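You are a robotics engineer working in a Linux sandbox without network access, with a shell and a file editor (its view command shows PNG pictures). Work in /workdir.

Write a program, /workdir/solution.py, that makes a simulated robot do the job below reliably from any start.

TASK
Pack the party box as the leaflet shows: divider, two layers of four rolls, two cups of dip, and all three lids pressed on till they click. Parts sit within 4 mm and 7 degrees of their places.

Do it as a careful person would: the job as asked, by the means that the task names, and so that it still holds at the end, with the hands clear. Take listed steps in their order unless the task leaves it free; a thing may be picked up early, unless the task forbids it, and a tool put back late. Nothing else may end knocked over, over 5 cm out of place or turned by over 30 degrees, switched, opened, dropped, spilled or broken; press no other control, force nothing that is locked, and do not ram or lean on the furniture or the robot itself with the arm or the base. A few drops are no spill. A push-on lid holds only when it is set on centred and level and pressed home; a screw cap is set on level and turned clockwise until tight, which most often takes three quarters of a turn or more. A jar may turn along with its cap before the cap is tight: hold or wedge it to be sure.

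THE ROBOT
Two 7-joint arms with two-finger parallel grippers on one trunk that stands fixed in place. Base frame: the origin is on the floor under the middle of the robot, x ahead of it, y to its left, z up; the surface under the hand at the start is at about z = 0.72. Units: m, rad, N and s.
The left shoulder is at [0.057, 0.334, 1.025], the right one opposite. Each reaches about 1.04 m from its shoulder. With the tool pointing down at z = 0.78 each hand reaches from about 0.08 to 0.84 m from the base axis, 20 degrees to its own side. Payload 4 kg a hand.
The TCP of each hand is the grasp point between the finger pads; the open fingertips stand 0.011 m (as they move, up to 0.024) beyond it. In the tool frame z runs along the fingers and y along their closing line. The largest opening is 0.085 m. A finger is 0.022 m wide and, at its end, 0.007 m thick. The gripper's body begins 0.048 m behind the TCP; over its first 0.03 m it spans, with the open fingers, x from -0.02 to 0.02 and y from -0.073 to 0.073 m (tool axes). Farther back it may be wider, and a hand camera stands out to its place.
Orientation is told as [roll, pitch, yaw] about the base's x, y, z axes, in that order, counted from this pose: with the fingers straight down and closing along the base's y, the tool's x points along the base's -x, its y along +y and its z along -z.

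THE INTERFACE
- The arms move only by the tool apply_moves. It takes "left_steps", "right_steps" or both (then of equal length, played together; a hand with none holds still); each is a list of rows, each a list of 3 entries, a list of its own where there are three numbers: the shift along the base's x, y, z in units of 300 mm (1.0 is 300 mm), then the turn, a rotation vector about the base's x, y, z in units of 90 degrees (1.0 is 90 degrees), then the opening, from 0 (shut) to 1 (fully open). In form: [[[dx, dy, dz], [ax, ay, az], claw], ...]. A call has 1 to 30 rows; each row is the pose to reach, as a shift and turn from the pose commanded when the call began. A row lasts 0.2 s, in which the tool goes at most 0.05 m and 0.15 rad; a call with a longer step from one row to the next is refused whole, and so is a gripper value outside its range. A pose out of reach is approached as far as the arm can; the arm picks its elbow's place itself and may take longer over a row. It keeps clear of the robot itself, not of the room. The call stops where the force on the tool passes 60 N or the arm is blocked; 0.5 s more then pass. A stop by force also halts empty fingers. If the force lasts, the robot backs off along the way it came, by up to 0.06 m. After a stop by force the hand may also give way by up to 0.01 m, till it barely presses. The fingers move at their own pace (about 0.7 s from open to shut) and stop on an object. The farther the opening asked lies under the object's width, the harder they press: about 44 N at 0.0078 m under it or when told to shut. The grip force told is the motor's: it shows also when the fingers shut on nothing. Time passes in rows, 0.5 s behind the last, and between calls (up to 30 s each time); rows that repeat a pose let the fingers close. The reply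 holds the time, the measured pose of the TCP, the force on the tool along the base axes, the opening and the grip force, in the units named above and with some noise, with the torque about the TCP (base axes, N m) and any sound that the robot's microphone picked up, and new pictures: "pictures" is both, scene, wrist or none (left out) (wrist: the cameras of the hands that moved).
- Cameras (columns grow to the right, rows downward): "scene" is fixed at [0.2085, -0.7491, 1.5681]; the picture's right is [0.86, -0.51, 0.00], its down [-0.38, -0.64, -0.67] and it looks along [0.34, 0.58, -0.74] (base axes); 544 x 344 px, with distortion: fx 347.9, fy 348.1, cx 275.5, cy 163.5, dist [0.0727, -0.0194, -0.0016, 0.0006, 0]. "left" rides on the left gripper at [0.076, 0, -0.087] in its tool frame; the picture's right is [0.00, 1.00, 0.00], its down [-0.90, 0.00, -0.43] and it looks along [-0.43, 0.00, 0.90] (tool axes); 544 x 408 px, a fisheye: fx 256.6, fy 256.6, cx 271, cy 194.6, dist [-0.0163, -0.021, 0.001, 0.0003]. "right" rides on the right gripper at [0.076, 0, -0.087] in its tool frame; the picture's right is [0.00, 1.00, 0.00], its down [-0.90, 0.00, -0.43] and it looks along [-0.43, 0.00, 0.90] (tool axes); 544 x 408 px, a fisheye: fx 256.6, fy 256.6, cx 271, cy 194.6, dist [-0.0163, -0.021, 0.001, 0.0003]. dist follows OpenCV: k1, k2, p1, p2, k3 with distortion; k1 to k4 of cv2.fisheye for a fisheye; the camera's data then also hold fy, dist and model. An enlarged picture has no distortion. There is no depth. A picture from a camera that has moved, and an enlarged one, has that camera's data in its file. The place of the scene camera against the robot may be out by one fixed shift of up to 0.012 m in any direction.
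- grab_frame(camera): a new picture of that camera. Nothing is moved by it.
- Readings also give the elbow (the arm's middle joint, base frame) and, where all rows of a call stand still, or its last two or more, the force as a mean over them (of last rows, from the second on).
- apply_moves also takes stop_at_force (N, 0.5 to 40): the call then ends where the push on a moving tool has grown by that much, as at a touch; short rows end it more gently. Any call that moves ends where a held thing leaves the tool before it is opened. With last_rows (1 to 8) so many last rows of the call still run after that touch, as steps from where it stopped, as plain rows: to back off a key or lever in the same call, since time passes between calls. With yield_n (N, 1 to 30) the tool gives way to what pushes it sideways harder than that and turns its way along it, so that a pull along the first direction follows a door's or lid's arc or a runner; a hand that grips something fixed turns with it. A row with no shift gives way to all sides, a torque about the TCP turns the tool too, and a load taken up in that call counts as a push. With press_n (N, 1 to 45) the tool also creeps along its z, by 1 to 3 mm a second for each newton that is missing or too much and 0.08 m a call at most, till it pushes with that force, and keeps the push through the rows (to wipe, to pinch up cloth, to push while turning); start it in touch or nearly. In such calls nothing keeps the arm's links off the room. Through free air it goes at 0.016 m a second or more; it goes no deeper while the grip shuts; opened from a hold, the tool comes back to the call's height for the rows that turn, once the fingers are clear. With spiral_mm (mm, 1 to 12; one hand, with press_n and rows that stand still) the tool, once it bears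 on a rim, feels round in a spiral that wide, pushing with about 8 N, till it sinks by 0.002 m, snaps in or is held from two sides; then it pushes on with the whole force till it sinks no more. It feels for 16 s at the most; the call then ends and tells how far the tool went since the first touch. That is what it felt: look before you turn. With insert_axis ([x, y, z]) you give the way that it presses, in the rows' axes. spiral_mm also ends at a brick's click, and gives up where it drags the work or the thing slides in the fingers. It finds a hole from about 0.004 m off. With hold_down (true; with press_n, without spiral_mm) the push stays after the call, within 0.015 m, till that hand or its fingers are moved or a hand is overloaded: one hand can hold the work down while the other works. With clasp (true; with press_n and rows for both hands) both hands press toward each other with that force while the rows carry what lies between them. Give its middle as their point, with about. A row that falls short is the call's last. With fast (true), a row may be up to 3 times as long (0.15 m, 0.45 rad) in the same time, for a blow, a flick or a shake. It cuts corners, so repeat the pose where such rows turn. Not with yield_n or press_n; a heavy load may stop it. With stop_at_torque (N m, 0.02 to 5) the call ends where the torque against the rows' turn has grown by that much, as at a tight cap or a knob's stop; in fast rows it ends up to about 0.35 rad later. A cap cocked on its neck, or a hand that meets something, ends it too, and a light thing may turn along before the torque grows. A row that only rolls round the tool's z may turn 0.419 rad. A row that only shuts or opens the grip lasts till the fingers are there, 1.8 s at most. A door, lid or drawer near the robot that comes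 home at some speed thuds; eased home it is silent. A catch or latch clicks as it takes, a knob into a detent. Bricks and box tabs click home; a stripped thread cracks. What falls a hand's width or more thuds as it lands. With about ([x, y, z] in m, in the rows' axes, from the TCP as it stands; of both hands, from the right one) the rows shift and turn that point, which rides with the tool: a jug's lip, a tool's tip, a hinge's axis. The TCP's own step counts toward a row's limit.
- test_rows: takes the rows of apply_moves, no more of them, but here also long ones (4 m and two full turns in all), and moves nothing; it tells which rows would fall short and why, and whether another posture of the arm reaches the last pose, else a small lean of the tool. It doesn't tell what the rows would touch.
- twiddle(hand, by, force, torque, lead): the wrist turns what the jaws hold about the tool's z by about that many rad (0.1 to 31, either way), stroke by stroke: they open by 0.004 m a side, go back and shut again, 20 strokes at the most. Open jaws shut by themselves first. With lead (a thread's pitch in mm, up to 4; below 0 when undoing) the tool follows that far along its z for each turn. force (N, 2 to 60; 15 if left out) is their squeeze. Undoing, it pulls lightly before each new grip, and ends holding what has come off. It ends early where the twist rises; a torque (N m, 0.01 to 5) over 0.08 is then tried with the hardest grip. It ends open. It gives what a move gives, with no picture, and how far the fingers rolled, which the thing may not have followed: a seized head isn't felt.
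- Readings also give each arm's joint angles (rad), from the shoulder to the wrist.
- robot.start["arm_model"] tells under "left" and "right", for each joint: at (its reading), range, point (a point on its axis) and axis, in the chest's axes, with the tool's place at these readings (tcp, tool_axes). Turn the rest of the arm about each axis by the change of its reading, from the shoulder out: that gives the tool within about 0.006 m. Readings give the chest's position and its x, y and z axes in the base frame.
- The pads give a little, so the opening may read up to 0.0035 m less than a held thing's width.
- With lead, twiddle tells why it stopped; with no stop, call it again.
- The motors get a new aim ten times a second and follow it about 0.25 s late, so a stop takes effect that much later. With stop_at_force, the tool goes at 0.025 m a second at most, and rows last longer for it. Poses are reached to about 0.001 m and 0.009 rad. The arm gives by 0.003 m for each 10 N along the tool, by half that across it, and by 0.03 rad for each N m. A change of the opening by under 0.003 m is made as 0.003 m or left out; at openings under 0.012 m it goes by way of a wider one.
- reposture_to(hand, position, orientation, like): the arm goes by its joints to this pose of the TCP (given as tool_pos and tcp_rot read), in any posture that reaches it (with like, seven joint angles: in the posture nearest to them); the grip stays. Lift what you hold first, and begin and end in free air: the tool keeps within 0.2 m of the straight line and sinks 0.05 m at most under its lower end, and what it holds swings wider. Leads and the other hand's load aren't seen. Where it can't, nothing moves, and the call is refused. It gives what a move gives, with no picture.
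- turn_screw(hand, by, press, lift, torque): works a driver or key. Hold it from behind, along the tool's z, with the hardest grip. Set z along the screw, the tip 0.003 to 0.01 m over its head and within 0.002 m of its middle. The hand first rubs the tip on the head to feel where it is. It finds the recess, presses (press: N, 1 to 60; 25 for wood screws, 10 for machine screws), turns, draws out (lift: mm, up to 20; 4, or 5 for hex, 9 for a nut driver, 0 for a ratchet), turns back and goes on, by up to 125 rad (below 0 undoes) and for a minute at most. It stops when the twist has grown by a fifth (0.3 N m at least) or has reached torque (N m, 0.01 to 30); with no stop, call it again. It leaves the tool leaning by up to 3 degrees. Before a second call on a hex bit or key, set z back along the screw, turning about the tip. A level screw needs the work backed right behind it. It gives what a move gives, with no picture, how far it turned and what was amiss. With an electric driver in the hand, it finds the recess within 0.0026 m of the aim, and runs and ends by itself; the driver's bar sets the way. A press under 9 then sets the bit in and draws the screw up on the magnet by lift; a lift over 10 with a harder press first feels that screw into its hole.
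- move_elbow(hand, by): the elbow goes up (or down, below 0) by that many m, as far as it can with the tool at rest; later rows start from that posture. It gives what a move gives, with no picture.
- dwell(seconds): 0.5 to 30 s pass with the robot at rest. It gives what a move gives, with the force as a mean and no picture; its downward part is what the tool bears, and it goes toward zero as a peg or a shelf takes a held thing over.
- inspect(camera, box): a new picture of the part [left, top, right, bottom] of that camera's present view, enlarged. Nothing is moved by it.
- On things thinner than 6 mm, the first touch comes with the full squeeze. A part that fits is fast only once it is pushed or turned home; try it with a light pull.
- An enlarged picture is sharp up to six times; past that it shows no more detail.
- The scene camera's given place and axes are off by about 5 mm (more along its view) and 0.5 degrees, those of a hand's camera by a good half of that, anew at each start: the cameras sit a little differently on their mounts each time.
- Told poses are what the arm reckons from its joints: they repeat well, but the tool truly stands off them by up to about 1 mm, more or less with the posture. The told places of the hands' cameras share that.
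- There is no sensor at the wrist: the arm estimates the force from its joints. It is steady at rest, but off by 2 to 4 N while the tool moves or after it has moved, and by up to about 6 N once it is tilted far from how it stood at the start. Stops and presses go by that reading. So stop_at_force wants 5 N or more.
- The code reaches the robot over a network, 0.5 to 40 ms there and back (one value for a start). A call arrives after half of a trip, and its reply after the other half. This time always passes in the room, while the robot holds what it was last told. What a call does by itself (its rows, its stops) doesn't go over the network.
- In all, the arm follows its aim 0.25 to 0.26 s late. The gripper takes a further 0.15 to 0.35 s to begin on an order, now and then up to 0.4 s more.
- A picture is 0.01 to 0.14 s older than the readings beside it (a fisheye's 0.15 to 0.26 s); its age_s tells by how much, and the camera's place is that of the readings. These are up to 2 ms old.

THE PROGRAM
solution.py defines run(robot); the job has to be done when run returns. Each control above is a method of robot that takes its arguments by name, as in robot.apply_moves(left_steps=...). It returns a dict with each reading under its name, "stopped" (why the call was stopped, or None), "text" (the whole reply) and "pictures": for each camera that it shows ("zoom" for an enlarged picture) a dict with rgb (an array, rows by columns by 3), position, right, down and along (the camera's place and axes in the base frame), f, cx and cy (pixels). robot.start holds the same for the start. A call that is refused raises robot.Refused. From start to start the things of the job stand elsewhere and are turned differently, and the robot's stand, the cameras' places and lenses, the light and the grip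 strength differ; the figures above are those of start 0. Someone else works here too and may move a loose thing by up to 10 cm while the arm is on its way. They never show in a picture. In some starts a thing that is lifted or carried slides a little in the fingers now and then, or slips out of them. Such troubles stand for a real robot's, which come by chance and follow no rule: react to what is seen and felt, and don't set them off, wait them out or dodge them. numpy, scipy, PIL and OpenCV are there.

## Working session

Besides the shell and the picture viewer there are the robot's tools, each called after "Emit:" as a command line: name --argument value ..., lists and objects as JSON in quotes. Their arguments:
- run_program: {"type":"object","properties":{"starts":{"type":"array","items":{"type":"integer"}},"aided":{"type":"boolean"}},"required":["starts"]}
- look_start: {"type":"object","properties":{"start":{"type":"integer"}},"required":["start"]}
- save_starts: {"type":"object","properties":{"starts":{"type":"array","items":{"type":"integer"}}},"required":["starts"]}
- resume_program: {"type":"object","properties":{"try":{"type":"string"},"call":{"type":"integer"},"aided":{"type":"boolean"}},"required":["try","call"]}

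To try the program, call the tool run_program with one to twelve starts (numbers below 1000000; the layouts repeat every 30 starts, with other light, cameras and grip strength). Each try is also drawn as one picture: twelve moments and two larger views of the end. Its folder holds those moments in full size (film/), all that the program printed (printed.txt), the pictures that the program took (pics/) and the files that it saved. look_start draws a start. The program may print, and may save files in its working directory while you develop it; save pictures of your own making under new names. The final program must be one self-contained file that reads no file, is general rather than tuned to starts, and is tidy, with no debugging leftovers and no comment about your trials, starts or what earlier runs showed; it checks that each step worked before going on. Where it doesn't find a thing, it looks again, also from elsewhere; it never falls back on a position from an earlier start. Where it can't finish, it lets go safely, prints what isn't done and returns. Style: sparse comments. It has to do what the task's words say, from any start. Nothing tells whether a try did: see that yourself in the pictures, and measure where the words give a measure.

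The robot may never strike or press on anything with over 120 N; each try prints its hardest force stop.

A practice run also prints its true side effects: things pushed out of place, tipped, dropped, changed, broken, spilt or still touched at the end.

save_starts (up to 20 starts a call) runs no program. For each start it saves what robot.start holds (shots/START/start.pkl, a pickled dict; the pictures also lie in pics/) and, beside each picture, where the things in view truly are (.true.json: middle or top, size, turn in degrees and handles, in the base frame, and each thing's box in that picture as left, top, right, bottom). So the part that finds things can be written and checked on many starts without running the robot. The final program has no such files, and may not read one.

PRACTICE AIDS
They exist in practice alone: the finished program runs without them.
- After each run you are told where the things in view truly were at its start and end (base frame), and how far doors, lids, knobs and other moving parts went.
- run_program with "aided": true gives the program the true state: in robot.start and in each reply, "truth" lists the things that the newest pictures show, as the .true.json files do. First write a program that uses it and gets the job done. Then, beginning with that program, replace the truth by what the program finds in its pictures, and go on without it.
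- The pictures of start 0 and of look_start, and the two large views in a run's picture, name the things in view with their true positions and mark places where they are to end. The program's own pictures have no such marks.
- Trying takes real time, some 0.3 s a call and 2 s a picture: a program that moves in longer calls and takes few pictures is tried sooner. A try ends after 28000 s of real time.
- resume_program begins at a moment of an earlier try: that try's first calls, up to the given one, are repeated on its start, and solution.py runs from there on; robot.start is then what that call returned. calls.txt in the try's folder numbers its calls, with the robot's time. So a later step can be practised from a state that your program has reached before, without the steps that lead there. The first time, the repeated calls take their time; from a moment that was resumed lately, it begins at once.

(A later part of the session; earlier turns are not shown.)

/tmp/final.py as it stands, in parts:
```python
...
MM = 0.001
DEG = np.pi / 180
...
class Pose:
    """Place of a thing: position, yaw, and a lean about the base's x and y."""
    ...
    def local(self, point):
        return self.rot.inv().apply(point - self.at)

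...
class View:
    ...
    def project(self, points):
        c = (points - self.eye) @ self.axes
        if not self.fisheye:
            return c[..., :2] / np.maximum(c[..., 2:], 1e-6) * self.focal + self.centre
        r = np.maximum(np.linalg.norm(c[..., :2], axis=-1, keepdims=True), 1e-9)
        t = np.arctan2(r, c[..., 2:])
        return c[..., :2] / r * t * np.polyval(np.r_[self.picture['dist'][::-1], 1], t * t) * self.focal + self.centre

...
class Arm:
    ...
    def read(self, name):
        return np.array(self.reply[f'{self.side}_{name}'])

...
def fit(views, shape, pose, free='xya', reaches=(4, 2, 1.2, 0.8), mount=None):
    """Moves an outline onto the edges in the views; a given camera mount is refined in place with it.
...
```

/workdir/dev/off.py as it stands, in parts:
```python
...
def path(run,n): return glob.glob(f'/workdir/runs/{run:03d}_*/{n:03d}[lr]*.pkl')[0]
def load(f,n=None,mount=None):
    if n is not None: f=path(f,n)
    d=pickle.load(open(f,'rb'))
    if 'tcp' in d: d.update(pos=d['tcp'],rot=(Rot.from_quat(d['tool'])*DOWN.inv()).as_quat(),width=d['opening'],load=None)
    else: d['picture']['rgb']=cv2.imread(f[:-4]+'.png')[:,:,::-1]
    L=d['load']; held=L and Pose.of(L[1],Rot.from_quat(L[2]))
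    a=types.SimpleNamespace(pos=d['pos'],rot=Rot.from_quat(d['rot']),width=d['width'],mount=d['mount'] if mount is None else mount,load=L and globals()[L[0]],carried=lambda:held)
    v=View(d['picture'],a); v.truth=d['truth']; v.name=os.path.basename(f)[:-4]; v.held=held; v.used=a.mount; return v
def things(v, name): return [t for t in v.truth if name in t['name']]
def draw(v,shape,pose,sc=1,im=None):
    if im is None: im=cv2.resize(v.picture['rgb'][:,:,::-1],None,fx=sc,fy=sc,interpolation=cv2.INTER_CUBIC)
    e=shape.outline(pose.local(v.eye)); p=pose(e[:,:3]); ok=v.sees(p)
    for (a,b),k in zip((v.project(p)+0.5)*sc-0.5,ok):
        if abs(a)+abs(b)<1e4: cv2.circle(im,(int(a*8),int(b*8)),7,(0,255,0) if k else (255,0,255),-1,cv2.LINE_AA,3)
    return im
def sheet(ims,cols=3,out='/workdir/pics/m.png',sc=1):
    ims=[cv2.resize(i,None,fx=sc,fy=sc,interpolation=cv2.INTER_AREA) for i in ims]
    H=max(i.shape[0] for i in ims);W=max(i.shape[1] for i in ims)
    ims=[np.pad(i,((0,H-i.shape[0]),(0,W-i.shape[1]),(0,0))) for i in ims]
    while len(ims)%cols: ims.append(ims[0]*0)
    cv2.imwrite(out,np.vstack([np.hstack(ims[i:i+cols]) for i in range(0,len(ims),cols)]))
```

```bash
cd /workdir; sed -n 361,700p dev/src/4job.py
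```

```text
                    astray, self.sightings[shape] = None, [resting(shape, last.at, last.yaw)]
                    continue
            try:
                astray = secure()
            except Missing:
                log('MISSING', shape.name)
                astray = self.fetch(shape, aim())
            if not astray:
                return
        raise Trouble(f'the {shape.name} could not be put in its place')

    def stray(self, shape, aim, free):
        """A part that does not sit in its place, with the picture of it."""
        view, goal = self.see_box(), aim()
        pose = fit([view], shape, goal, free, (4, 2.5, 1.5, 1))
        log('CHECK', shape.name, np.round(self.box.local(pose.at) / MM, 1), np.round((goal.rot.inv() * pose.rot).as_rotvec() / DEG, 1), round(pose.score, 2))
        if pose.score < 0.5:
            raise Missing(f'the {shape.name} is not in its place')
        if apart(pose.at, goal.at) > 3.2 * MM or abs(pose.at[2] - goal.at[2]) > 3.2 * MM or pose.tilt > 3 * DEG:
            return pose, view
        return None

    def put_back(self):
        """Sets the load down where it was taken."""
        arm = self.arm
        try:
            if arm.load:
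                opening = arm.load.openings[0] * MM
                arm.travel(*arm.hand_for(arm.source.moved(20 * MM * Z)))
                self.home_in(arm.source.moved(20 * MM * Z), 0.5 * MM)
                self.lower(arm.source.moved(1.5 * MM * Z))
                self.release(opening)
        except Slip:
            self.release(arm.opening + 8 * MM)

    def start_over(self):
        """A part that will not go in may sit badly in the fingers, so it is taken anew."""
        self.put_back()
        raise Slip

    # The leaflet's steps

    def divider(self):
        def aim():
            return self.spot(Box.slot, 0, FLOOR + Divider.height, np.pi / 2)

        def enter(offsets):
            """Turned a little it passes the rim easily, and it centres the box as it is straightened."""
            arm, low = self.arm, RIM + Box.ribs + 7 * MM
            self.regard(self.bring(aim, 8 * MM))
            arm.go(*arm.hand_for(self.hover(aim(), RIM + 8 * MM, 20 * DEG)))
            if not self.lower(self.hover(aim(), low + 1.5 * MM, 20 * DEG)):
                return False
            arm.go(*arm.hand_for(self.hover(aim(), low)))
            for near, far in offsets:
                arm.wait(2)
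                view = arm.view()
                if not self.still_there(view) or not self.still_there(self.regard(view, zoom=True)):
                    break
                goal = aim()
                goal = Pose(goal([goal.local(arm.carried().at)[0], (near + far) / 2, 0]), goal.yaw + (far - near) / 0.118)
                self.home_in(self.hover(goal, low), 0.25 * MM)
                stopped = arm.shift(-13 * MM * Z, step=0.0012, stop_at_force=6)
                log('  try', near / MM, far / MM, round(arm.carried().at[2]*1e3-54, 1), 'STOP' if stopped else 'in')
                if not stopped and self.lower(goal, 12 * MM):
                    return True
                arm.shift((low + Divider.height - arm.carried().at[2]) * Z)
            return False

        def slide_in():
            """Feels for the slot, more widely with the end that the camera does not see."""
            ends = [(near, near + skew) for near in (0, 0.4, -0.4) for skew in (0, 0.5, -0.5, 1, -1, 1.5, -1.5)]
            ends.sort(key=lambda end: np.hypot(1.5 * end[0], end[1] - end[0]))
            for i in range(0, len(ends), 5):
                if enter(np.array([(0, 0)] + ends[i:i + 5]) * MM):
                    return self.release(15 * MM)
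                self.rise()
            self.start_over()

        self.attempt(Divider, aim, slide_in, lambda: self.stray(Divider, aim, 'xya'))

    def liner(self, layer):
        def aim():
            return self.spot(LINER_AT, 0, FLOOR + layer * Liner.height, np.pi / 2)

        def set_in():
            for _ in range(3):
                self.regard(self.bring(aim))
                self.home_in(self.hover(aim(), RIM + 3 * MM), 0.5 * MM)
                if self.lower(aim(), 3.5 * MM):
                    return self.release(15 * MM)
                self.rise()
            self.start_over()

        self.attempt(Liner, aim, set_in, lambda: self.stray(Liner, aim, 'xyzarp'))
        self.empty = list(FLUTES)

    def roll(self, layer):
        top = FLOOR + layer * Liner.height

        def flute(u):
            return self.spot(LINER_AT + u, 0, top - 14 * MM, np.pi / 2)

        def aim():
            return flute(self.empty[0])

        def lay():
            """The fingers do not fit in a flute, and they need room from the divider and the wall."""
            arm = self.arm
            self.regard(self.bring(aim))
            room = (26 if layer == 1 else 19.5) * MM
            u = np.clip(LINER_AT + self.empty[0], Box.slot + 1.5 * MM + room, 100.5 * MM - room)
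            rebound = layer * MM * (len(self.empty) == len(FLUTES))
            goal = self.over(self.spot(u, -rebound, top, np.pi / 2), top + (1 + layer * 0.7) * MM)
            self.home_in(Pose(level(goal.at, arm.carried().at[2]), goal.yaw), 0.8 * MM)
            arm.go(*arm.hand_for(goal), step=0.005, stop_at_force=7)
            log('  lay', np.round(self.box.local(arm.carried().at) / MM, 1))
            self.release(24 * MM)

        def newest(view):
            """The roll in the box that is not one of those laid before."""
            def is_new(roll):
                laid = [flute(u) for u in FLUTES if u not in self.empty]
                ray = roll.at - view.eye
                behind = view.eye + ray * (aim().at[2] - view.eye[2]) / ray[2]
                old = any(apart(behind, p.at) < 10 * MM and abs(wrap(roll.yaw - p.yaw)) < 12 * DEG for p in laid)
                return Roll.is_at(view, roll) and not old

            starts = [aim().moved(aim().rot.apply(X) * x * MM) for x in (0, -8, 8)]
            rolls = list(filter(is_new, (fit([view], Roll, start, 'xya', (4, 2.5, 1.5, 1)) for start in starts)))
            if not rolls:
                guesses = [p for z in (-10 * MM, 10 * MM) for p in search(view, Roll, level(flute(0).at, top + z), 0.08, 10)]
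                rolls = list(filter(is_new, (fit([view], Roll, guess, 'xyza', (5, 3, 1.5, 1)) for guess in guesses)))
            return max(rolls, key=lambda roll: roll.score, default=None)

        def straighten():
            depth, before = 2.8 * MM, None
            for within in np.array([2.7, 2.7, 2.7, 3, 3, 3.5, 3.8]) * MM:
                view = self.see_box()
                roll = newest(view)
                if roll is None:
                    raise Missing('a roll is not in its flute')
                log('CHECK', 'roll', np.round(self.box.local(roll.at) / MM, 1), round(wrap(roll.yaw - aim().yaw) / DEG, 1), round(roll.score, 2))
                self.empty.sort(key=lambda u: apart(flute(u).at, roll.at))
                goal = aim()
                askew = wrap(roll.yaw - goal.yaw)
                if abs(askew) > 20 * DEG or abs(goal.local(roll.at)[1]) > 17 * MM or roll.at[2] > top:
                    return roll, view
                if roll.at[2] != goal.at[2]:
                    roll = fit([view], Roll, Pose(level(roll.at, goal.at[2]), roll.yaw), 'xya', (3, 1.5, 1))
                if apart(roll.at, goal.at) < within and abs(askew) < 5.5 * DEG:
                    self.empty = sorted(self.empty[1:], key=abs)
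                    return None
                if before and apart(roll.at, before.at) < 1.2 * MM:
                    depth = min(depth + 0.7 * MM, 4.2 * MM)
                before = roll = Pose(roll.at, goal.yaw + askew)
                points = np.outer((-25 * MM, 25 * MM) if abs(askew) >= 5.5 * DEG else (0,), X)
                point = max(points, key=lambda point: apart(roll(point), goal(point)))
                along, across, _ = point - goal.local(roll(point))
                riding = abs(across) > 7 * MM
                # Pushed across, it rolls and so lags behind the finger.
                across += 3.5 * MM * np.sign(across) * (abs(across) > 2.6 * MM)
                self.nudge(roll(point) + (Roll.height + 4 * MM * riding) * Z, goal.rot.apply([along, across, 0]), goal.yaw, depth)
            raise Trouble('a roll does not lie in its flute')

        self.attempt(Roll, aim, lay, straighten)

    def cup_spot(self, side, above=0.0):
        return self.spot(CUPS_AT[0], side * CUPS_AT[1], FLOOR + Cup.height + above, np.pi / 2)

    def look_at_cup(self, side):
        return self.visit(lambda: self.arm.look(self.cup_spot(side).at, 0.15, self.cup_spot(side).yaw, ahead=0.0))

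    def see_cup(self, side):
        view, spot = self.look_at_cup(side), self.cup_spot(side)
        cup = fit([view], Cup, spot, 'xy', (6, 3, 1.5))
        if not Cup.is_at(view, cup):
            cup = min(detect(view, Cup, spot.at, 0.035), key=lambda p: apart(p.at, spot.at), default=None)
        if cup is None:
            raise Missing('a cup does not stand in its place')
        cup = fit([self.arm.zoom(view, around(cup.at, 0.036))], Cup, Pose(cup.at, spot.yaw), 'xy', (1.2, 0.6, 0.4))
        log('cup', np.round(self.box.local(cup.at)[:2] / MM, 2), round(cup.score, 2))
        return cup

    def see_lid(self, side):
        view, spot = self.look_at_cup(side), self.cup_spot(side, SEATED)
        rough = max((fit([view], FineLid, spot.moved(heading(a) * 4 * MM), 'xyz', (7, 4, 2)) for a in np.arange(4) * np.pi / 2),
                    key=lambda lid: lid.score - 10 * abs(lid.at[2] - spot.at[2]))
        close = self.arm.zoom(view, around(spot.at, 0.044))
        starts = [Pose(level(rough.at, spot.at[2] + tilt * 25 * MM), spot.yaw, heading(a) * tilt)
                  for tilt, count in ((0, 1), (8 * DEG, 6), (22 * DEG, 4)) for a in spot.yaw + np.arange(count) * 2 * np.pi / count]
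        lids = [fit([close], FineLid, start, 'xyzrp', (3, 2, 1.2, 0.6)) for start in starts]
        lid = max(lids, key=lambda lid: lid.score and np.exp(-(lid.misses / 0.4) ** 2).mean())
        log('lid', np.round(self.box.local(lid.at) / MM + (0, 0, 22), 1), np.round(self.box.rot.inv().apply(lid.rot.apply(Z))[:2] / DEG, 1), round(lid.score, 2))
        if lid.score < 0.4 or Cup.tinted(close, spot):
            raise Missing('a lid does not lie on its cup')
        return lid

    def centre(self, side, see, within):
        """Slides a cup by the inner side of its rim or lid until it is in its place."""
        for tries_left in range(5, -1, -1):
            pose = see(side)
            miss = level(self.cup_spot(side).at - pose.at, 0)
            u, v, _ = np.abs(self.box.rot.inv().apply(miss))
            if u < 2.4 * MM and v < (within if tries_left > 1 else max(within, 2 * MM)):
                return
            if tries_left:
                self.nudge(pose.at - side * 14 * MM * self.box.rot.apply(Y), miss + 0.4 * MM * unit(miss))
        raise Trouble('a cup cannot be set in its place')

    def cup(self, side):
        def aim():
            return self.cup_spot(side)

        def stand():
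            """The fingers do not fit beside it in the box, so they let go just over the rim."""
            arm = self.arm
            self.regard(self.bring(aim, 8 * MM), zoom=True)
            goal = self.over(aim(), RIM + 1.2 * MM)
            self.home_in(Pose(level(goal.at, arm.carried().at[2]), goal.yaw), 0.6 * MM)
            if not arm.go(*arm.hand_for(goal), step=0.005, stop_at_force=8):
                self.home_in(goal, 0.4 * MM)
            log('release', np.round(self.box.local(arm.carried().at - Cup.height * arm.carried().rot.apply(Z)) / MM, 1), np.round(arm.carried().lean[:2] / DEG, 1))
            self.release(55 * MM)

        self.attempt(Cup, aim, stand, lambda: self.centre(side, self.see_cup, 1.3 * MM))

    def cup_lid(self, side):
        cup, clicks = self.cup_spot(side), self.clicks
        cup_in_box = self.box.local(cup.at)

        def approach():
            nonlocal cup
            cup = self.see_cup(side)
            self.arm.travel(*self.arm.hand_for(self.over(cup, RIM + 7.5 * MM)), hold=3)
            return self.arm.view()

        def set_on():
            self.regard(self.see_box(), zoom=True)
            self.regard(self.visit(approach), zoom=True)
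            goal = self.over(cup, RIM + 1.5 * MM)
            self.arm.go(*self.arm.hand_for(goal), step=0.004, stop_at_force=8)
            self.home_in(goal, 0.2 * MM)
            cup_in_box[:] = self.box.local(cup.at)
            self.release(60 * MM)

        def seat():
            for _ in range(12):
                lid = self.see_lid(side)
                miss = level(self.box(cup_in_box) - lid.at, 0)
                low = level(lid.rot.apply(Z), 0)
                if lid.tilt < 2.5 * DEG and lid.at[2] < FLOOR + Cup.height + 6.5 * MM:
                    self.push(lid.at, lid.yaw)
                    if self.clicks > clicks:
                        return self.centre(side, self.see_lid, (1.3 if side < 0 else 2.4) * MM)
                elif 2.5 * DEG <= lid.tilt < 15 * DEG:
                    self.nudge(lid(11.5 * MM * lid.rot.inv().apply(unit(low))), -unit(low) * (np.linalg.norm(miss) + MM))
                else:
                    self.nudge(lid.at + 8 * MM * lid.tilt * Z, miss, depth=16 * MM * lid.tilt + 4 * MM)
            raise Trouble('a cup lid does not click')

        self.attempt(CupLid, lambda: self.cup_spot(side, SEATED), set_on, seat)

    def box_lid(self):
        clicks = self.clicks

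        def aim():
            return self.spot(0, 0, RIM + BoxLid.home)

        def set_on():
            nonlocal clicks
            clicks = self.clicks
            for x, y in np.array([(0, 0), (0, 0), (0, 1), (0, -1), (1, 0), (-1, 0)]) * MM:
                self.regard(self.bring(aim, 25 * MM))
                goal = self.hover(aim().moved(self.box.rot.apply([x, y, 0])), RIM + 3 * MM)
                self.arm.go(*self.arm.hand_for(goal), step=0.01)
                self.home_in(goal, 0.3 * MM)
                if self.lower(aim(), 3.5 * MM):
                    return self.release(30 * MM)
                self.rise()
            self.start_over()

        def press():
            for _ in range(4):
                lid, view = self.examine(BoxLid, aim())
                if lid is None:
                    raise Missing('the lid is not on the box')
                lid = fit([view], BoxLid, lid, 'xyzarp', (4, 2.5, 1.5, 1))
                log('CHECK', 'box lid', np.round(self.box.local(lid.at) / MM, 1), np.round(lid.lean / DEG, 1), round(lid.score, 2))
                if abs(lid.at[2] - aim().at[2]) > 3.5 * MM or lid.tilt > 2 * DEG:
                    break
                if self.clicks > clicks:
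                    return None
                self.box, self.rim = Pose(level(lid.at, RIM), self.box.yaw + wrap(lid.yaw - self.box.yaw)), ShutBox
                self.push(aim().at, aim().yaw)
                self.rim = Box
            return lid, view

        self.attempt(BoxLid, aim, set_on, press)

    def steps(self):
        yield 'finding the box', self.prepare, ()
        yield 'divider', self.divider, ()
        for layer in (1, 2):
            yield f'liner {layer}', self.liner, (layer,)
            for i in range(len(FLUTES)):
                yield f'roll {i + 1} of layer {layer}', self.roll, (layer,)
        for i, side in enumerate((-1, 1)):
            yield f'cup {i + 1}', self.cup, (side,)
        for i, side in enumerate((-1, 1)):
            yield f'cup lid {i + 1}', self.cup_lid, (side,)
        yield 'box lid', self.box_lid, ()


def run(robot):
    packer = Packer(robot)
    steps = list(packer.steps())
    for i, (name, step, arguments) in enumerate(steps):
        if skip(name): continue  #dev
        log('==', name, packer.arm.reply['clock'])
        try:
            step(*arguments)
        except (Trouble, robot.Refused, ValueError) as trouble:
            print(f'Stopped: {trouble}. Not done:', ', '.join(step[0] for step in steps[i:]))
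            break
    else:
        print('The box is packed and all three lids clicked.')
    try:
        packer.put_back()
        packer.arm.park()
    except (Trouble, robot.Refused) as trouble:
        print(f'The arm could not be drawn back: {trouble}')
```

```bash
cd /workdir; sed -n 1,130p runs/055_start71/log.txt | cut -c1-170; cat dev/off.py
```

```text
000 == finding the box 0.0
001 sighted box 1 [[423.8 -181.8 780.7 a94.7 s1.00]]
007 mount right [2.3 2.  0.3] [-0.34  0.04 -0.09] [420.3 -184.7 782.0 a94.8 s1.00] [1.   1.   0.98 1.   0.99 1.  ]
007 ribs [[90, 90, 90, 88, 90, 90], [-11, -11, -8, 1, -5, -5]]
008   elbow left 18 [-32. -12.  13.]
009   elbow left 18 [-40. -22.  15.]
013 mount left [-2.   3.9  5.1] [-0.15 -0.13 -0.37] [419.0 -185.2 782.0 a94.9 s1.00] [1.   1.   0.99 1.   1.   1.  ]
013 ribs [[90, 90, 90, 90, 90, 90], [-7, -4, -5, -5, -6, -3]]
013 == divider 42.6
013 sighted divider 0 []
015 sighted divider 1 [[356.6 -579.7 778.0 a-0.5 s1.00]]
015   elbow right 14 [-29.   7.   8.]
017   top -0.3
017 near divider [356.4 -578.6 778.0 a179.2 s1.00] [-0.4  0.3  0. ] pitch 0
017 grip 0.0029 37.2
018 held divider [2.5 0.1 0. ] [-1.2 -8.   0. ] 0.99
019 lowered -1.3 [ 1.4 -0.1 -0.1] False
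021 STOP stopped in row 5 (right hand): the force on the tool changed by as much as was asked; the commanded pose now l
021   try 0.0 0.0 773.3 STOP
023 STOP stopped in row 5 (right hand): the force on the tool changed by as much as was asked; the commanded pose now l
023   try 0.0 0.0 773.0 STOP
025 STOP stopped in row 5 (right hand): the force on the tool changed by as much as was asked; the commanded pose now l
025   try 0.0 0.5 773.4 STOP
027 STOP stopped in row 6 (right hand): the force on the tool changed by as much as was asked; the commanded pose now l
027   try 0.0 -0.5 773.1 STOP
029 STOP stopped in row 5 (right hand): the force on the tool changed by as much as was asked; the commanded pose now l
029   try 0.4 0.4 772.7 STOP
031 STOP stopped in row 6 (right hand): the force on the tool changed by as much as was asked; the commanded pose now l
031   try -0.4 -0.4 772.5 STOP
033 lowered -1.4 [0.8 0.8 0.3] False
035 STOP stopped in row 7 (right hand): the force on the tool changed by as much as was asked; the commanded pose now l
035   try 0.0 0.0 772.5 STOP
037 STOP stopped in row 7 (right hand): the force on the tool changed by as much as was asked; the commanded pose now l
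037   try 0.4 0.9 772.5 STOP
039 STOP stopped in row 6 (right hand): the force on the tool changed by as much as was asked; the commanded pose now l
039   try 0.4 -0.09999999999999998 772.7 STOP
041 STOP stopped in row 6 (right hand): the force on the tool changed by as much as was asked; the commanded pose now l
041   try -0.4 0.09999999999999998 773.0 STOP
043 STOP stopped in row 7 (right hand): the force on the tool changed by as much as was asked; the commanded pose now l
043   try -0.4 -0.9 772.3 STOP
045 STOP stopped in row 6 (right hand): the force on the tool changed by as much as was asked; the commanded pose now l
045   try 0.0 1.0 772.6 STOP
047 lowered -1.7 [ 0.3 -1.1 -1.1] False
049 STOP stopped in row 7 (right hand): the force on the tool changed by as much as was asked; the commanded pose now l
049   try 0.0 0.0 772.1 STOP
051 STOP stopped in row 7 (right hand): the force on the tool changed by as much as was asked; the commanded pose now l
051   try 0.0 -1.0 771.7 STOP
053 STOP stopped in row 7 (right hand): the force on the tool changed by as much as was asked; the commanded pose now l
053   try 0.4 1.4 771.8 STOP
055 STOP stopped in row 7 (right hand): the force on the tool changed by as much as was asked; the commanded pose now l
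055   try -0.4 -1.4 771.6 STOP
057 STOP stopped in row 7 (right hand): the force on the tool changed by as much as was asked; the commanded pose now l
057   try 0.4 -0.6 771.5 STOP
059 STOP stopped in row 6 (right hand): the force on the tool changed by as much as was asked; the commanded pose now l
059   try -0.4 0.6 771.3 STOP
061 lowered -1.1 [ 0.2 -1.1  0.6] False
063 STOP stopped in row 7 (right hand): the force on the tool changed by as much as was asked; the commanded pose now l
063   try 0.0 0.0 771.9 STOP
065 STOP stopped in row 8 (right hand): the force on the tool changed by as much as was asked; the commanded pose now l
065   try 0.0 1.5 771.3 STOP
067 STOP stopped in row 8 (right hand): the force on the tool changed by as much as was asked; the commanded pose now l
067   try 0.0 -1.5 771.3 STOP
069 STOP stopped in row 9 (right hand): the force on the tool changed by as much as was asked; the commanded pose now l
069   try 0.4 1.9 770.9 STOP
071 STOP stopped in row 8 (right hand): the force on the tool changed by as much as was asked; the commanded pose now l
071   try 0.4 -1.1 771.2 STOP
073 STOP stopped in row 8 (right hand): the force on the tool changed by as much as was asked; the commanded pose now l
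073   try -0.4 1.1 771.0 STOP
075 lowered -1.7 [ 0.4 -0.5  0.6] False
077 STOP stopped in row 8 (right hand): the force on the tool changed by as much as was asked; the commanded pose now l
077   try 0.0 0.0 771.3 STOP
079 held divider [ 1.6 -0.1 -0. ] [-0.4  0.   0. ] 1.0
079 STOP stopped in row 7 (right hand): the force on the tool changed by as much as was asked; the commanded pose now l
079   try -0.4 -1.9 770.7 STOP
079 STOP stopped in row 5 (right hand): the force on the tool changed by as much as was asked; the commanded pose now l
079 lowered 12.5 [ 0.5 -0.3  1.5] True
079 SLIP divider [ 0.3585 -0.5777  0.8321] False
081   top 0.2
081 near divider [366.2 -581.5 778.0 a180.2 s0.80] [-1.3 -0.3  0. ] pitch 0
081 grip 0.0033 36.6
082 search box 0.19 [419.5 -191.6 782.0 a92.2 s0.67] [[420.1 -205.4 782.0 a92.2 s0.97]]
082 box [420.1 -205.4 782.0 a92.2 s0.00] 19.382078922861364
083 lowered -1.4 [-0.6  0.1  0.7] False
085 STOP stopped in row 3 (right hand): the force on the tool changed by as much as was asked; the commanded pose now l
085   try 0.0 0.0 773.3 STOP
087 STOP stopped in row 6 (right hand): the force on the tool changed by as much as was asked; the commanded pose now l
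087   try 0.0 0.0 772.9 STOP
089 STOP stopped in row 6 (right hand): the force on the tool changed by as much as was asked; the commanded pose now l
089   try 0.0 0.5 772.1 STOP
091 STOP stopped in row 4 (right hand): the force on the tool changed by as much as was asked; the commanded pose now l
091   try 0.0 -0.5 773.5 STOP
093 STOP stopped in row 4 (right hand): the force on the tool changed by as much as was asked; the commanded pose now l
093   try 0.4 0.4 773.4 STOP
095 STOP stopped in row 5 (right hand): the force on the tool changed by as much as was asked; the commanded pose now l
095   try -0.4 -0.4 772.9 STOP
097 lowered -1.3 [0.5 0.6 0.8] False
099   try 0.0 0.0 761.4 in
099 STOP stopped in row 13 (right hand): the force on the tool changed by as much as was asked; the commanded pose now 
099 lowered 4.7 [-0.1 -0.4  1.2] True
100 CHECK divider [-35.6   0.9  -4. ] [ 0.   0.  -0.1] 0.81 true (-35 0 -31 a0 t0)
100 == liner 1 532.6
100 sighted liner 2 [[521.8 -388.2 749.4 a-0.8 s0.87], [520.3 -538.1 749.6 a179.3 s0.84]]
102   top 0.0
102 near liner [522.2 -389.8 750.0 a179.5 s0.99] [0.5 0.1 0.6] pitch 0
102 grip 0.0033 37.1
104 lowered 0.0 [-0.5  0.7  2.8] False
105 CHECK liner [ 34.9  -0.3 -32.5] [-0.3 -0.4  0.1] 0.93 true (35 -0 -45 a0 t0)
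105 == roll 1 of layer 1 565.0
105 sighted roll 9 [[519.0 226.0 734.0 a3.1 s1.00], [411.6 220.2 734.0 a3.0 s1.00], [521.8 170.7 734.0 a3.2 s1.00], [414.8 164.9 734.0 a3.2 s1.00], [525.0 115.7 734.0 a3.
107   top 0.7
107 near roll [528.0 60.4 734.0 a183.1 s1.00] [-0.1 -0.1  0. ] pitch 0
107 grip 0.0196 0.7
108   lay [ 19.1  -1.4 -21.6]
109 CHECK roll [ 19.2  -0.4 -46. ] -0.3 1.0 true (19 -1 -46 a0 t36)
109 == roll 2 of layer 1 599.0
111   top 1.1
111 near roll [524.9 115.4 734.0 a183.1 s1.00] [-0.2  0.   0. ] pitch 0
111 grip 0.0196 0.1
112   lay [ 49.9   0.3 -21.9]
113 CHECK roll [ 50.    0.4 -46. ] 0.0 1.0 true (49 0 -46 a0 t0)
113 == roll 3 of layer 1 639.6
115   top 1.5
115 near roll [414.8 164.7 734.0 a183.1 s1.00] [-0.7  0.4  0. ] pitch 0
115 grip 0.0196 0.7
116   lay [ 74.6  -0.3 -21.9]
117 CHECK roll [ 83.6  -0.3 -46. ] 0.1 1.0 true (83 0 -46 a1 t72)
117 == roll 4 of layer 1 680.0
119   top 0.8
119 near roll [522.0 170.2 734.0 a183.1 s1.00] [-0.1 -0.   0. ] pitch 0
119 grip 0.0196 0.8
import pickle,glob,types,os,sys,time
src=''.join(open(f).read() for f in sorted(glob.glob('/workdir/dev/src/[1-4]*.py')))
exec(compile(src,'src','exec'),globals())
np.set_printoptions(suppress=True, linewidth=200)
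Pose.__repr__ = lambda p: f'[{p.at[0]*1e3:.2f} {p.at[1]*1e3:.2f} {p.at[2]*1e3:.2f} a{p.yaw/DEG:.2f}' + (f' l{p.lean[0]/DEG:.1f},{p.lean[1]/DEG:.1f}' if p.tilt else '') + f' s{p.score:.2f}]'
def log(*a): pass
def path(run,n): return glob.glob(f'/workdir/runs/{run:03d}_*/{n:03d}[lr]*.pkl')[0]
def load(f,n=None,mount=None):
    if n is not None: f=path(f,n)
    d=pickle.load(open(f,'rb'))
    if 'tcp' in d: d.update(pos=d['tcp'],rot=(Rot.from_quat(d['tool'])*DOWN.inv()).as_quat(),width=d['opening'],load=None)
    else: d['picture']['rgb']=cv2.imread(f[:-4]+'.png')[:,:,::-1]
    L=d['load']; held=L and Pose.of(L[1],Rot.from_quat(L[2]))
    a=types.SimpleNamespace(pos=d['pos'],rot=Rot.from_quat(d['rot']),width=d['width'],mount=d['mount'] if mount is None else mount,load=L and globals()[L[0]],carried=lambda:held)
    v=View(d['picture'],a); v.truth=d['truth']; v.name=os.path.basename(f)[:-4]; v.held=held; v.used=a.mount; return v
def things(v, name): return [t for t in v.truth if name in t['name']]
def draw(v,shape,pose,sc=1,im=None):
    if im is None: im=cv2.resize(v.picture['rgb'][:,:,::-1],None,fx=sc,fy=sc,interpolation=cv2.INTER_CUBIC)
    e=shape.outline(pose.local(v.eye)); p=pose(e[:,:3]); ok=v.sees(p)
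    for (a,b),k in zip((v.project(p)+0.5)*sc-0.5,ok):
        if abs(a)+abs(b)<1e4: cv2.circle(im,(int(a*8),int(b*8)),7,(0,255,0) if k else (255,0,255),-1,cv2.LINE_AA,3)
    return im
def sheet(ims,cols=3,out='/workdir/pics/m.png',sc=1):
    ims=[cv2.resize(i,None,fx=sc,fy=sc,interpolation=cv2.INTER_AREA) for i in ims]
    H=max(i.shape[0] for i in ims);W=max(i.shape[1] for i in ims)
    ims=[np.pad(i,((0,H-i.shape[0]),(0,W-i.shape[1]),(0,0))) for i in ims]
    while len(ims)%cols: ims.append(ims[0]*0)
    cv2.imwrite(out,np.vstack([np.hstack(ims[i:i+cols]) for i in range(0,len(ims),cols)]))
```

```bash
cd /workdir; ls runs/055_start71 | head -60 | tr '\n' ' '; cat > /tmp/a.py <<'E'
exec(open('/workdir/dev/off.py').read())
fs=sorted(glob.glob('/workdir/runs/055_start71/*.pkl'))
ims=[]
for f in fs:
    n=int(os.path.basename(f)[:3])
    if 16<=n<=22 or 78<=n<=85 or 96<=n<=100:
        v=load(f)
        t=things(v,'divider')
        print(v.name, v.held, v.hand, [(np.round(np.array(x.get('middle',x.get('top')))*1e3,1), x.get('turn'), x.get('tilt')) for x in t])
print(t)
E
python /tmp/a.py
```

```text
001r_survey.pkl 001r_survey.png 002r_calibrate.pkl 002r_calibrate.png 003r_calibrate.pkl 003r_calibrate.png 004r_calibrate.pkl 004r_calibrate.png 005r_calibrate.pkl 005r_calibrate.png 006r_calibrate.pkl 006r_calibrate.png 007r_calibrate.pkl 007r_calibrate.png 008l_calibrate.pkl 008l_calibrate.png 009l_calibrate.pkl 009l_calibrate.png 010l_calibrate.pkl 010l_calibrate.png 011l_calibrate.pkl 011l_calibrate.png 012l_calibrate.pkl 012l_calibrate.png 013l_calibrate.pkl 013l_calibrate.png 014r_survey.pkl 014r_survey.png 015r_survey.pkl 015r_survey.png 016r_examine.pkl 016r_examine.png 017r_pick.pkl 017r_pick.png 018r_examine.pkl 018r_examine.png 019r_approach.pkl 019r_approach.png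 020r_enter.pkl 020r_enter.png 021rz_regard.pkl 021rz_regard.png 022r_enter.pkl 022r_enter.png 023rz_regard.pkl 023rz_regard.png 024r_enter.pkl 024r_enter.png 025rz_regard.pkl 025rz_regard.png 026r_enter.pkl 026r_enter.png 027rz_regard.pkl 027rz_regard.png 028r_enter.pkl 028r_enter.png 029rz_regard.pkl 029rz_regard.png 030r_enter.pkl 030r_enter.png Traceback (most recent call last):
  File "/tmp/a.py", line 9, in <module>
    print(v.name, v.held, v.hand, [(np.round(np.array(x.get('middle',x.get('top')))*1e3,1), x.get('turn'), x.get('tilt')) for x in t])
                                             ~~~~~~~~~~~~~~~~~~~~~~~~~~~~~~~~~~~~~~^~~~
TypeError: unsupported operand type(s) for *: 'NoneType' and 'float'
```

```bash
cd /workdir; cat > /tmp/a.py <<'E'
exec(open('/workdir/dev/off.py').read())
fs=sorted(glob.glob('/workdir/runs/055_start71/*.pkl'))
ims=[]
for f in fs:
    n=int(os.path.basename(f)[:3])
    if 16<=n<=22 or 78<=n<=85 or 96<=n<=100:
        v=load(f)
        t=things(v,'divider')
        print(v.name, v.held, v.hand, [{k:x[k] for k in x if k not in('name','box','size')} for x in t])
        if v.held and n in (18,19,21,82,83,85): ims.append(draw(v,HeldDivider,v.held))
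sheet(ims,3)
E
python /tmp/a.py
```

```text
016r_examine None [310.30 -579.80 880.70 a-179.91 l0.1,-0.2 s0.00] [{'centre': [0.357, -0.579, 0.751], 'yaw': -91.0, 'tilt': 0, 'foot_top_z': [0.724, 0.778]}]
017r_pick None [356.50 -579.30 827.80 a179.51 l0.1,-0.2 s0.00] [{'centre': [0.357, -0.579, 0.751], 'yaw': -91.0, 'tilt': 0, 'foot_top_z': [0.724, 0.778]}]
018r_examine [372.95 -189.41 879.90 a-175.32 l0.3,-0.3 s0.00] [372.90 -189.30 884.40 a-175.32 l0.3,-0.3 s0.00] [{'centre': [0.374, -0.189, 0.853], 'yaw': -85.0, 'tilt': 0, 'foot_top_z': [0.826, 0.88]}]
019r_approach [423.14 -220.12 844.21 a-175.15 l0.1,-0.2 s0.00] [424.90 -219.60 849.00 a-175.17 l-0.4,-8.3 s0.00] [{'centre': [0.43, -0.22, 0.818], 'yaw': -85.0, 'tilt': 8, 'foot_top_z': [0.782, 0.853]}]
020r_enter [423.28 -220.33 829.21 a-174.87 l0.2,-0.3 s0.00] [424.30 -220.00 834.00 a-174.92 l0.1,-8.3 s0.00] [{'centre': [0.43, -0.22, 0.803], 'yaw': -85.0, 'tilt': 8, 'foot_top_z': [0.768, 0.838]}]
021rz_regard [423.28 -220.33 829.21 a-174.87 l0.2,-0.3 s0.00] [424.30 -220.00 834.00 a-174.92 l0.1,-8.3 s0.00] [{'centre': [0.43, -0.22, 0.803], 'yaw': -85.0, 'tilt': 8, 'foot_top_z': [0.768, 0.838]}]
022r_enter [424.19 -219.60 829.01 a-174.92 l0.0,-0.0 s0.00] [424.50 -219.20 833.80 a-174.97 l0.0,-8.1 s0.00] [{'centre': [0.43, -0.219, 0.803], 'yaw': -85.0, 'tilt': 8, 'foot_top_z': [0.768, 0.838]}]
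078r_enter [432.23 -221.37 828.39 a-173.02 l-0.5,0.0 s0.00] [432.90 -220.80 833.60 a-173.16 l-0.0,-8.0 s0.00] [{'centre': [0.439, -0.221, 0.803], 'yaw': -83.0, 'tilt': 11, 'foot_top_z': [0.765, 0.84]}]
079rz_regard [432.23 -221.37 828.39 a-173.02 l-0.5,0.0 s0.00] [432.90 -220.80 833.60 a-173.16 l-0.0,-8.0 s0.00] [{'centre': [0.439, -0.221, 0.803], 'yaw': -83.0, 'tilt': 11, 'foot_top_z': [0.765, 0.84]}]
080r_examine None [310.00 -578.60 881.60 a-179.79 l0.1,-0.2 s0.00] [{'centre': [0.368, -0.581, 0.751], 'yaw': -91.0, 'tilt': 3, 'foot_top_z': [0.724, 0.778]}]
081r_pick None [367.20 -581.30 827.70 a179.28 l-0.2,0.2 s0.00] [{'centre': [0.368, -0.581, 0.751], 'yaw': -91.0, 'tilt': 3, 'foot_top_z': [0.724, 0.778]}]
082r_examine [382.56 -193.79 879.91 a-173.09 l-0.2,0.2 s0.00] [382.20 -192.60 884.60 a-173.09 l-0.2,0.2 s0.00] [{'centre': [0.384, -0.193, 0.853], 'yaw': -83.0, 'tilt': 0, 'foot_top_z': [0.826, 0.88]}]
083r_approach [421.13 -239.46 844.91 a-178.02 l0.1,-0.2 s0.00] [420.60 -238.90 849.60 a-178.02 l-0.6,-0.2 s0.00] [{'centre': [0.422, -0.239, 0.813], 'yaw': -88.0, 'tilt': 1, 'foot_top_z': [0.786, 0.84]}]
084r_enter [421.77 -240.38 829.41 a-177.33 l-0.4,0.2 s0.00] [420.60 -239.90 834.10 a-177.33 l-0.9,0.1 s0.00] [{'centre': [0.422, -0.24, 0.797], 'yaw': -87.0, 'tilt': 1, 'foot_top_z': [0.77, 0.825]}]
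085rz_regard [421.77 -240.38 829.41 a-177.33 l-0.4,0.2 s0.00] [420.60 -239.90 834.10 a-177.33 l-0.9,0.1 s0.00] [{'centre': [0.422, -0.24, 0.797], 'yaw': -87.0, 'tilt': 1, 'foot_top_z': [0.77, 0.825]}]
096r_examine [374.74 -209.05 880.30 a-177.67 l0.6,0.1 s0.00] [373.60 -208.30 885.00 a-177.67 l-0.0,0.1 s0.00] [{'centre': [0.376, -0.208, 0.848], 'yaw': -88.0, 'tilt': 0, 'foot_top_z': [0.821, 0.876]}]
097r_approach [421.05 -241.34 843.81 a-177.73 l0.1,-0.1 s0.00] [419.80 -240.50 848.50 a-177.73 l-0.7,-0.1 s0.00] [{'centre': [0.422, -0.241, 0.812], 'yaw': -88.0, 'tilt': 1, 'foot_top_z': [0.785, 0.839]}]
098r_enter [421.36 -241.57 829.11 a-177.21 l0.1,0.2 s0.00] [420.60 -241.40 833.80 a-177.22 l-0.4,0.2 s0.00] [{'centre': [0.422, -0.242, 0.797], 'yaw': -87.0, 'tilt': 1, 'foot_top_z': [0.77, 0.825]}]
099rz_regard [421.36 -241.57 829.11 a-177.21 l0.1,0.2 s0.00] [420.60 -241.40 833.80 a-177.22 l-0.4,0.2 s0.00] [{'centre': [0.422, -0.242, 0.797], 'yaw': -87.0, 'tilt': 1, 'foot_top_z': [0.77, 0.825]}]
100r_examine None [374.20 -208.30 884.40 a-177.79 l-0.0,0.1 s0.00] [{'centre': [0.422, -0.242, 0.751], 'yaw': -88.0, 'tilt': 0, 'foot_top_z': [0.724, 0.778]}]
```

View /workdir/pics/m.png

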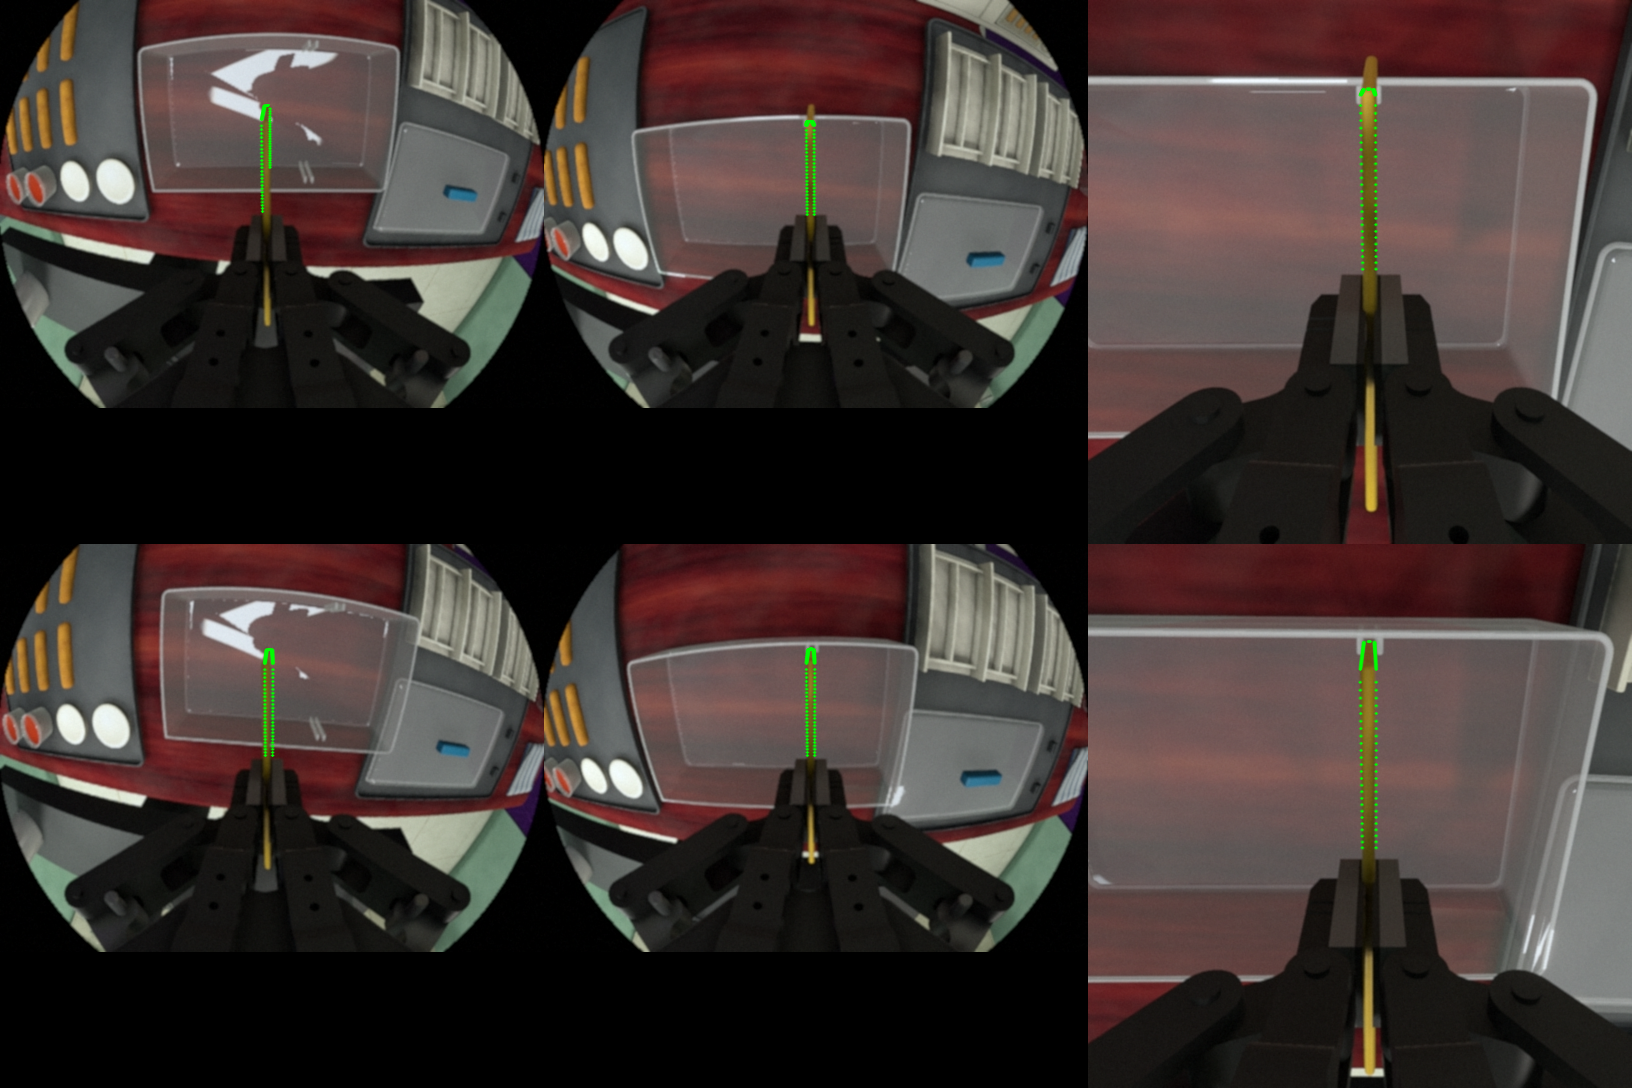

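```bash
cd /workdir; cat > /tmp/a.py <<'E'
exec(open('/workdir/dev/off.py').read())
v=load('/workdir/runs/055_start71/018r_examine.pkl')
e=v.held; shape=HeldDivider
ims=[]
def crop(p):
    im=draw(v,shape,p,6); c=(v.project(e([-0.04,0,-0.01]))*6).astype(int); return im[c[1]-300:c[1]+400,c[0]-130:c[0]+130]
ims.append(cv2.resize(v.picture['rgb'][:,:,::-1],None,fx=6,fy=6,interpolation=cv2.INTER_CUBIC)); c=(v.project(e([-0.04,0,-0.01]))*6).astype(int); ims[0]=ims[0][c[1]-300:c[1]+400,c[0]-130:c[0]+130]
ims.append(crop(e))
for reaches in ((1, 0.6), (3, 2, 1.2, 0.8)):
    p=fit([v],shape,e,shape.loose,reaches); print(p, e.local(p.at)*1e3); ims.append(crop(p))
for x in (-6 * MM, 0, 6 * MM):
  for z in (0, -4 * MM):
    for pitch in (-8 * DEG, 0, 8 * DEG):
        s=Pose(e([x, 0, z]), e.yaw, e.lean + e.rot.apply(Y) * pitch)
        p=fit([v],shape,s,shape.loose,(4, 2, 1.2, 0.8)); print(x,z,round(pitch/DEG),p, np.round(e.local(p.at)*1e3,1), np.round((e.rot.inv()*p.rot).as_rotvec()/DEG,1))
        if x==0 and z==0: ims.append(crop(p))
sheet(ims,7)
E
python /tmp/a.py
```

```text
[372.85 -189.62 879.90 a-175.32 l0.9,-0.2 s0.74] [0.11281051 0.20015851 0.0013647 ]
[372.85 -189.62 879.90 a-175.32 l0.9,-0.2 s0.71] [0.1180691  0.19940885 0.00138799]
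-0.006 0 -8 [378.21 -189.12 879.93 a-175.32 l0.2,7.8 s0.94] [-5.3  0.1  0. ] [-0.6 -8.   0. ]
-0.006 0 0 [372.85 -189.62 879.93 a-175.32 l0.9,-0.2 s0.71] [0.1 0.2 0. ] [-0.7  0.  -0. ]
-0.006 0 8 [366.86 -190.08 879.93 a-175.32 l1.5,-8.2 s0.88] [6.1 0.2 0.1] [-0.6  8.  -0. ]
-0.006 -0.004 -8 [377.81 -189.08 875.93 a-175.32 l0.4,7.8 s0.95] [-4.9  0.1 -4. ] [-0.8 -8.   0. ]
-0.006 -0.004 0 [372.45 -189.57 875.93 a-175.32 l0.8,-0.2 s0.71] [ 0.5  0.1 -4. ] [-0.5  0.  -0. ]
-0.006 -0.004 8 [366.46 -190.05 875.93 a-175.32 l1.5,-8.2 s0.87] [ 6.5  0.1 -3.9] [-0.6  8.  -0. ]
0 0 -8 [370.49 -189.76 879.90 a-175.32 l0.8,7.8 s0.99] [2.5 0.1 0. ] [-1.2 -8.   0. ]
0 0 0 [372.85 -189.62 879.90 a-175.32 l0.9,-0.2 s0.71] [0.1 0.2 0. ] [-0.7  0.  -0. ]
0 0 8 [358.85 -190.81 879.90 a-175.32 l2.0,-8.2 s0.97] [14.2  0.2  0.1] [-1.1  8.  -0. ]
0 -0.004 -8 [369.96 -189.72 875.90 a-175.32 l0.9,7.8 s0.97] [ 3.   0.1 -4. ] [-1.3 -8.   0. ]
0 -0.004 0 [372.45 -189.57 875.90 a-175.32 l0.8,-0.2 s0.71] [ 0.5  0.1 -4. ] [-0.5  0.  -0. ]
0 -0.004 8 [358.25 -190.79 875.90 a-175.32 l2.0,-8.1 s0.95] [14.8  0.2 -3.9] [-1.1  8.  -0. ]
0.006 0 -8 [370.43 -189.77 879.87 a-175.32 l0.7,7.8 s0.99] [ 2.5  0.2 -0. ] [-1.1 -8.   0. ]
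0.006 0 0 [364.42 -190.33 879.87 a-175.32 l1.4,-0.2 s0.98] [8.6 0.2 0. ] [-1.2  0.  -0. ]
0.006 0 8 [366.85 -190.08 879.87 a-175.32 l1.5,-8.2 s0.88] [6.1 0.2 0. ] [-0.6  8.  -0. ]
0.006 -0.004 -8 [369.74 -189.74 875.87 a-175.32 l0.6,7.8 s0.99] [ 3.2  0.1 -4. ] [-1. -8.  0.]
0.006 -0.004 0 [363.83 -190.28 875.87 a-175.32 l1.4,-0.2 s0.97] [ 9.2  0.1 -4. ] [-1.1  0.  -0. ]
0.006 -0.004 8 [366.45 -190.05 875.87 a-175.32 l1.4,-8.2 s0.87] [ 6.5  0.1 -4. ] [-0.5  8.  -0. ]
```

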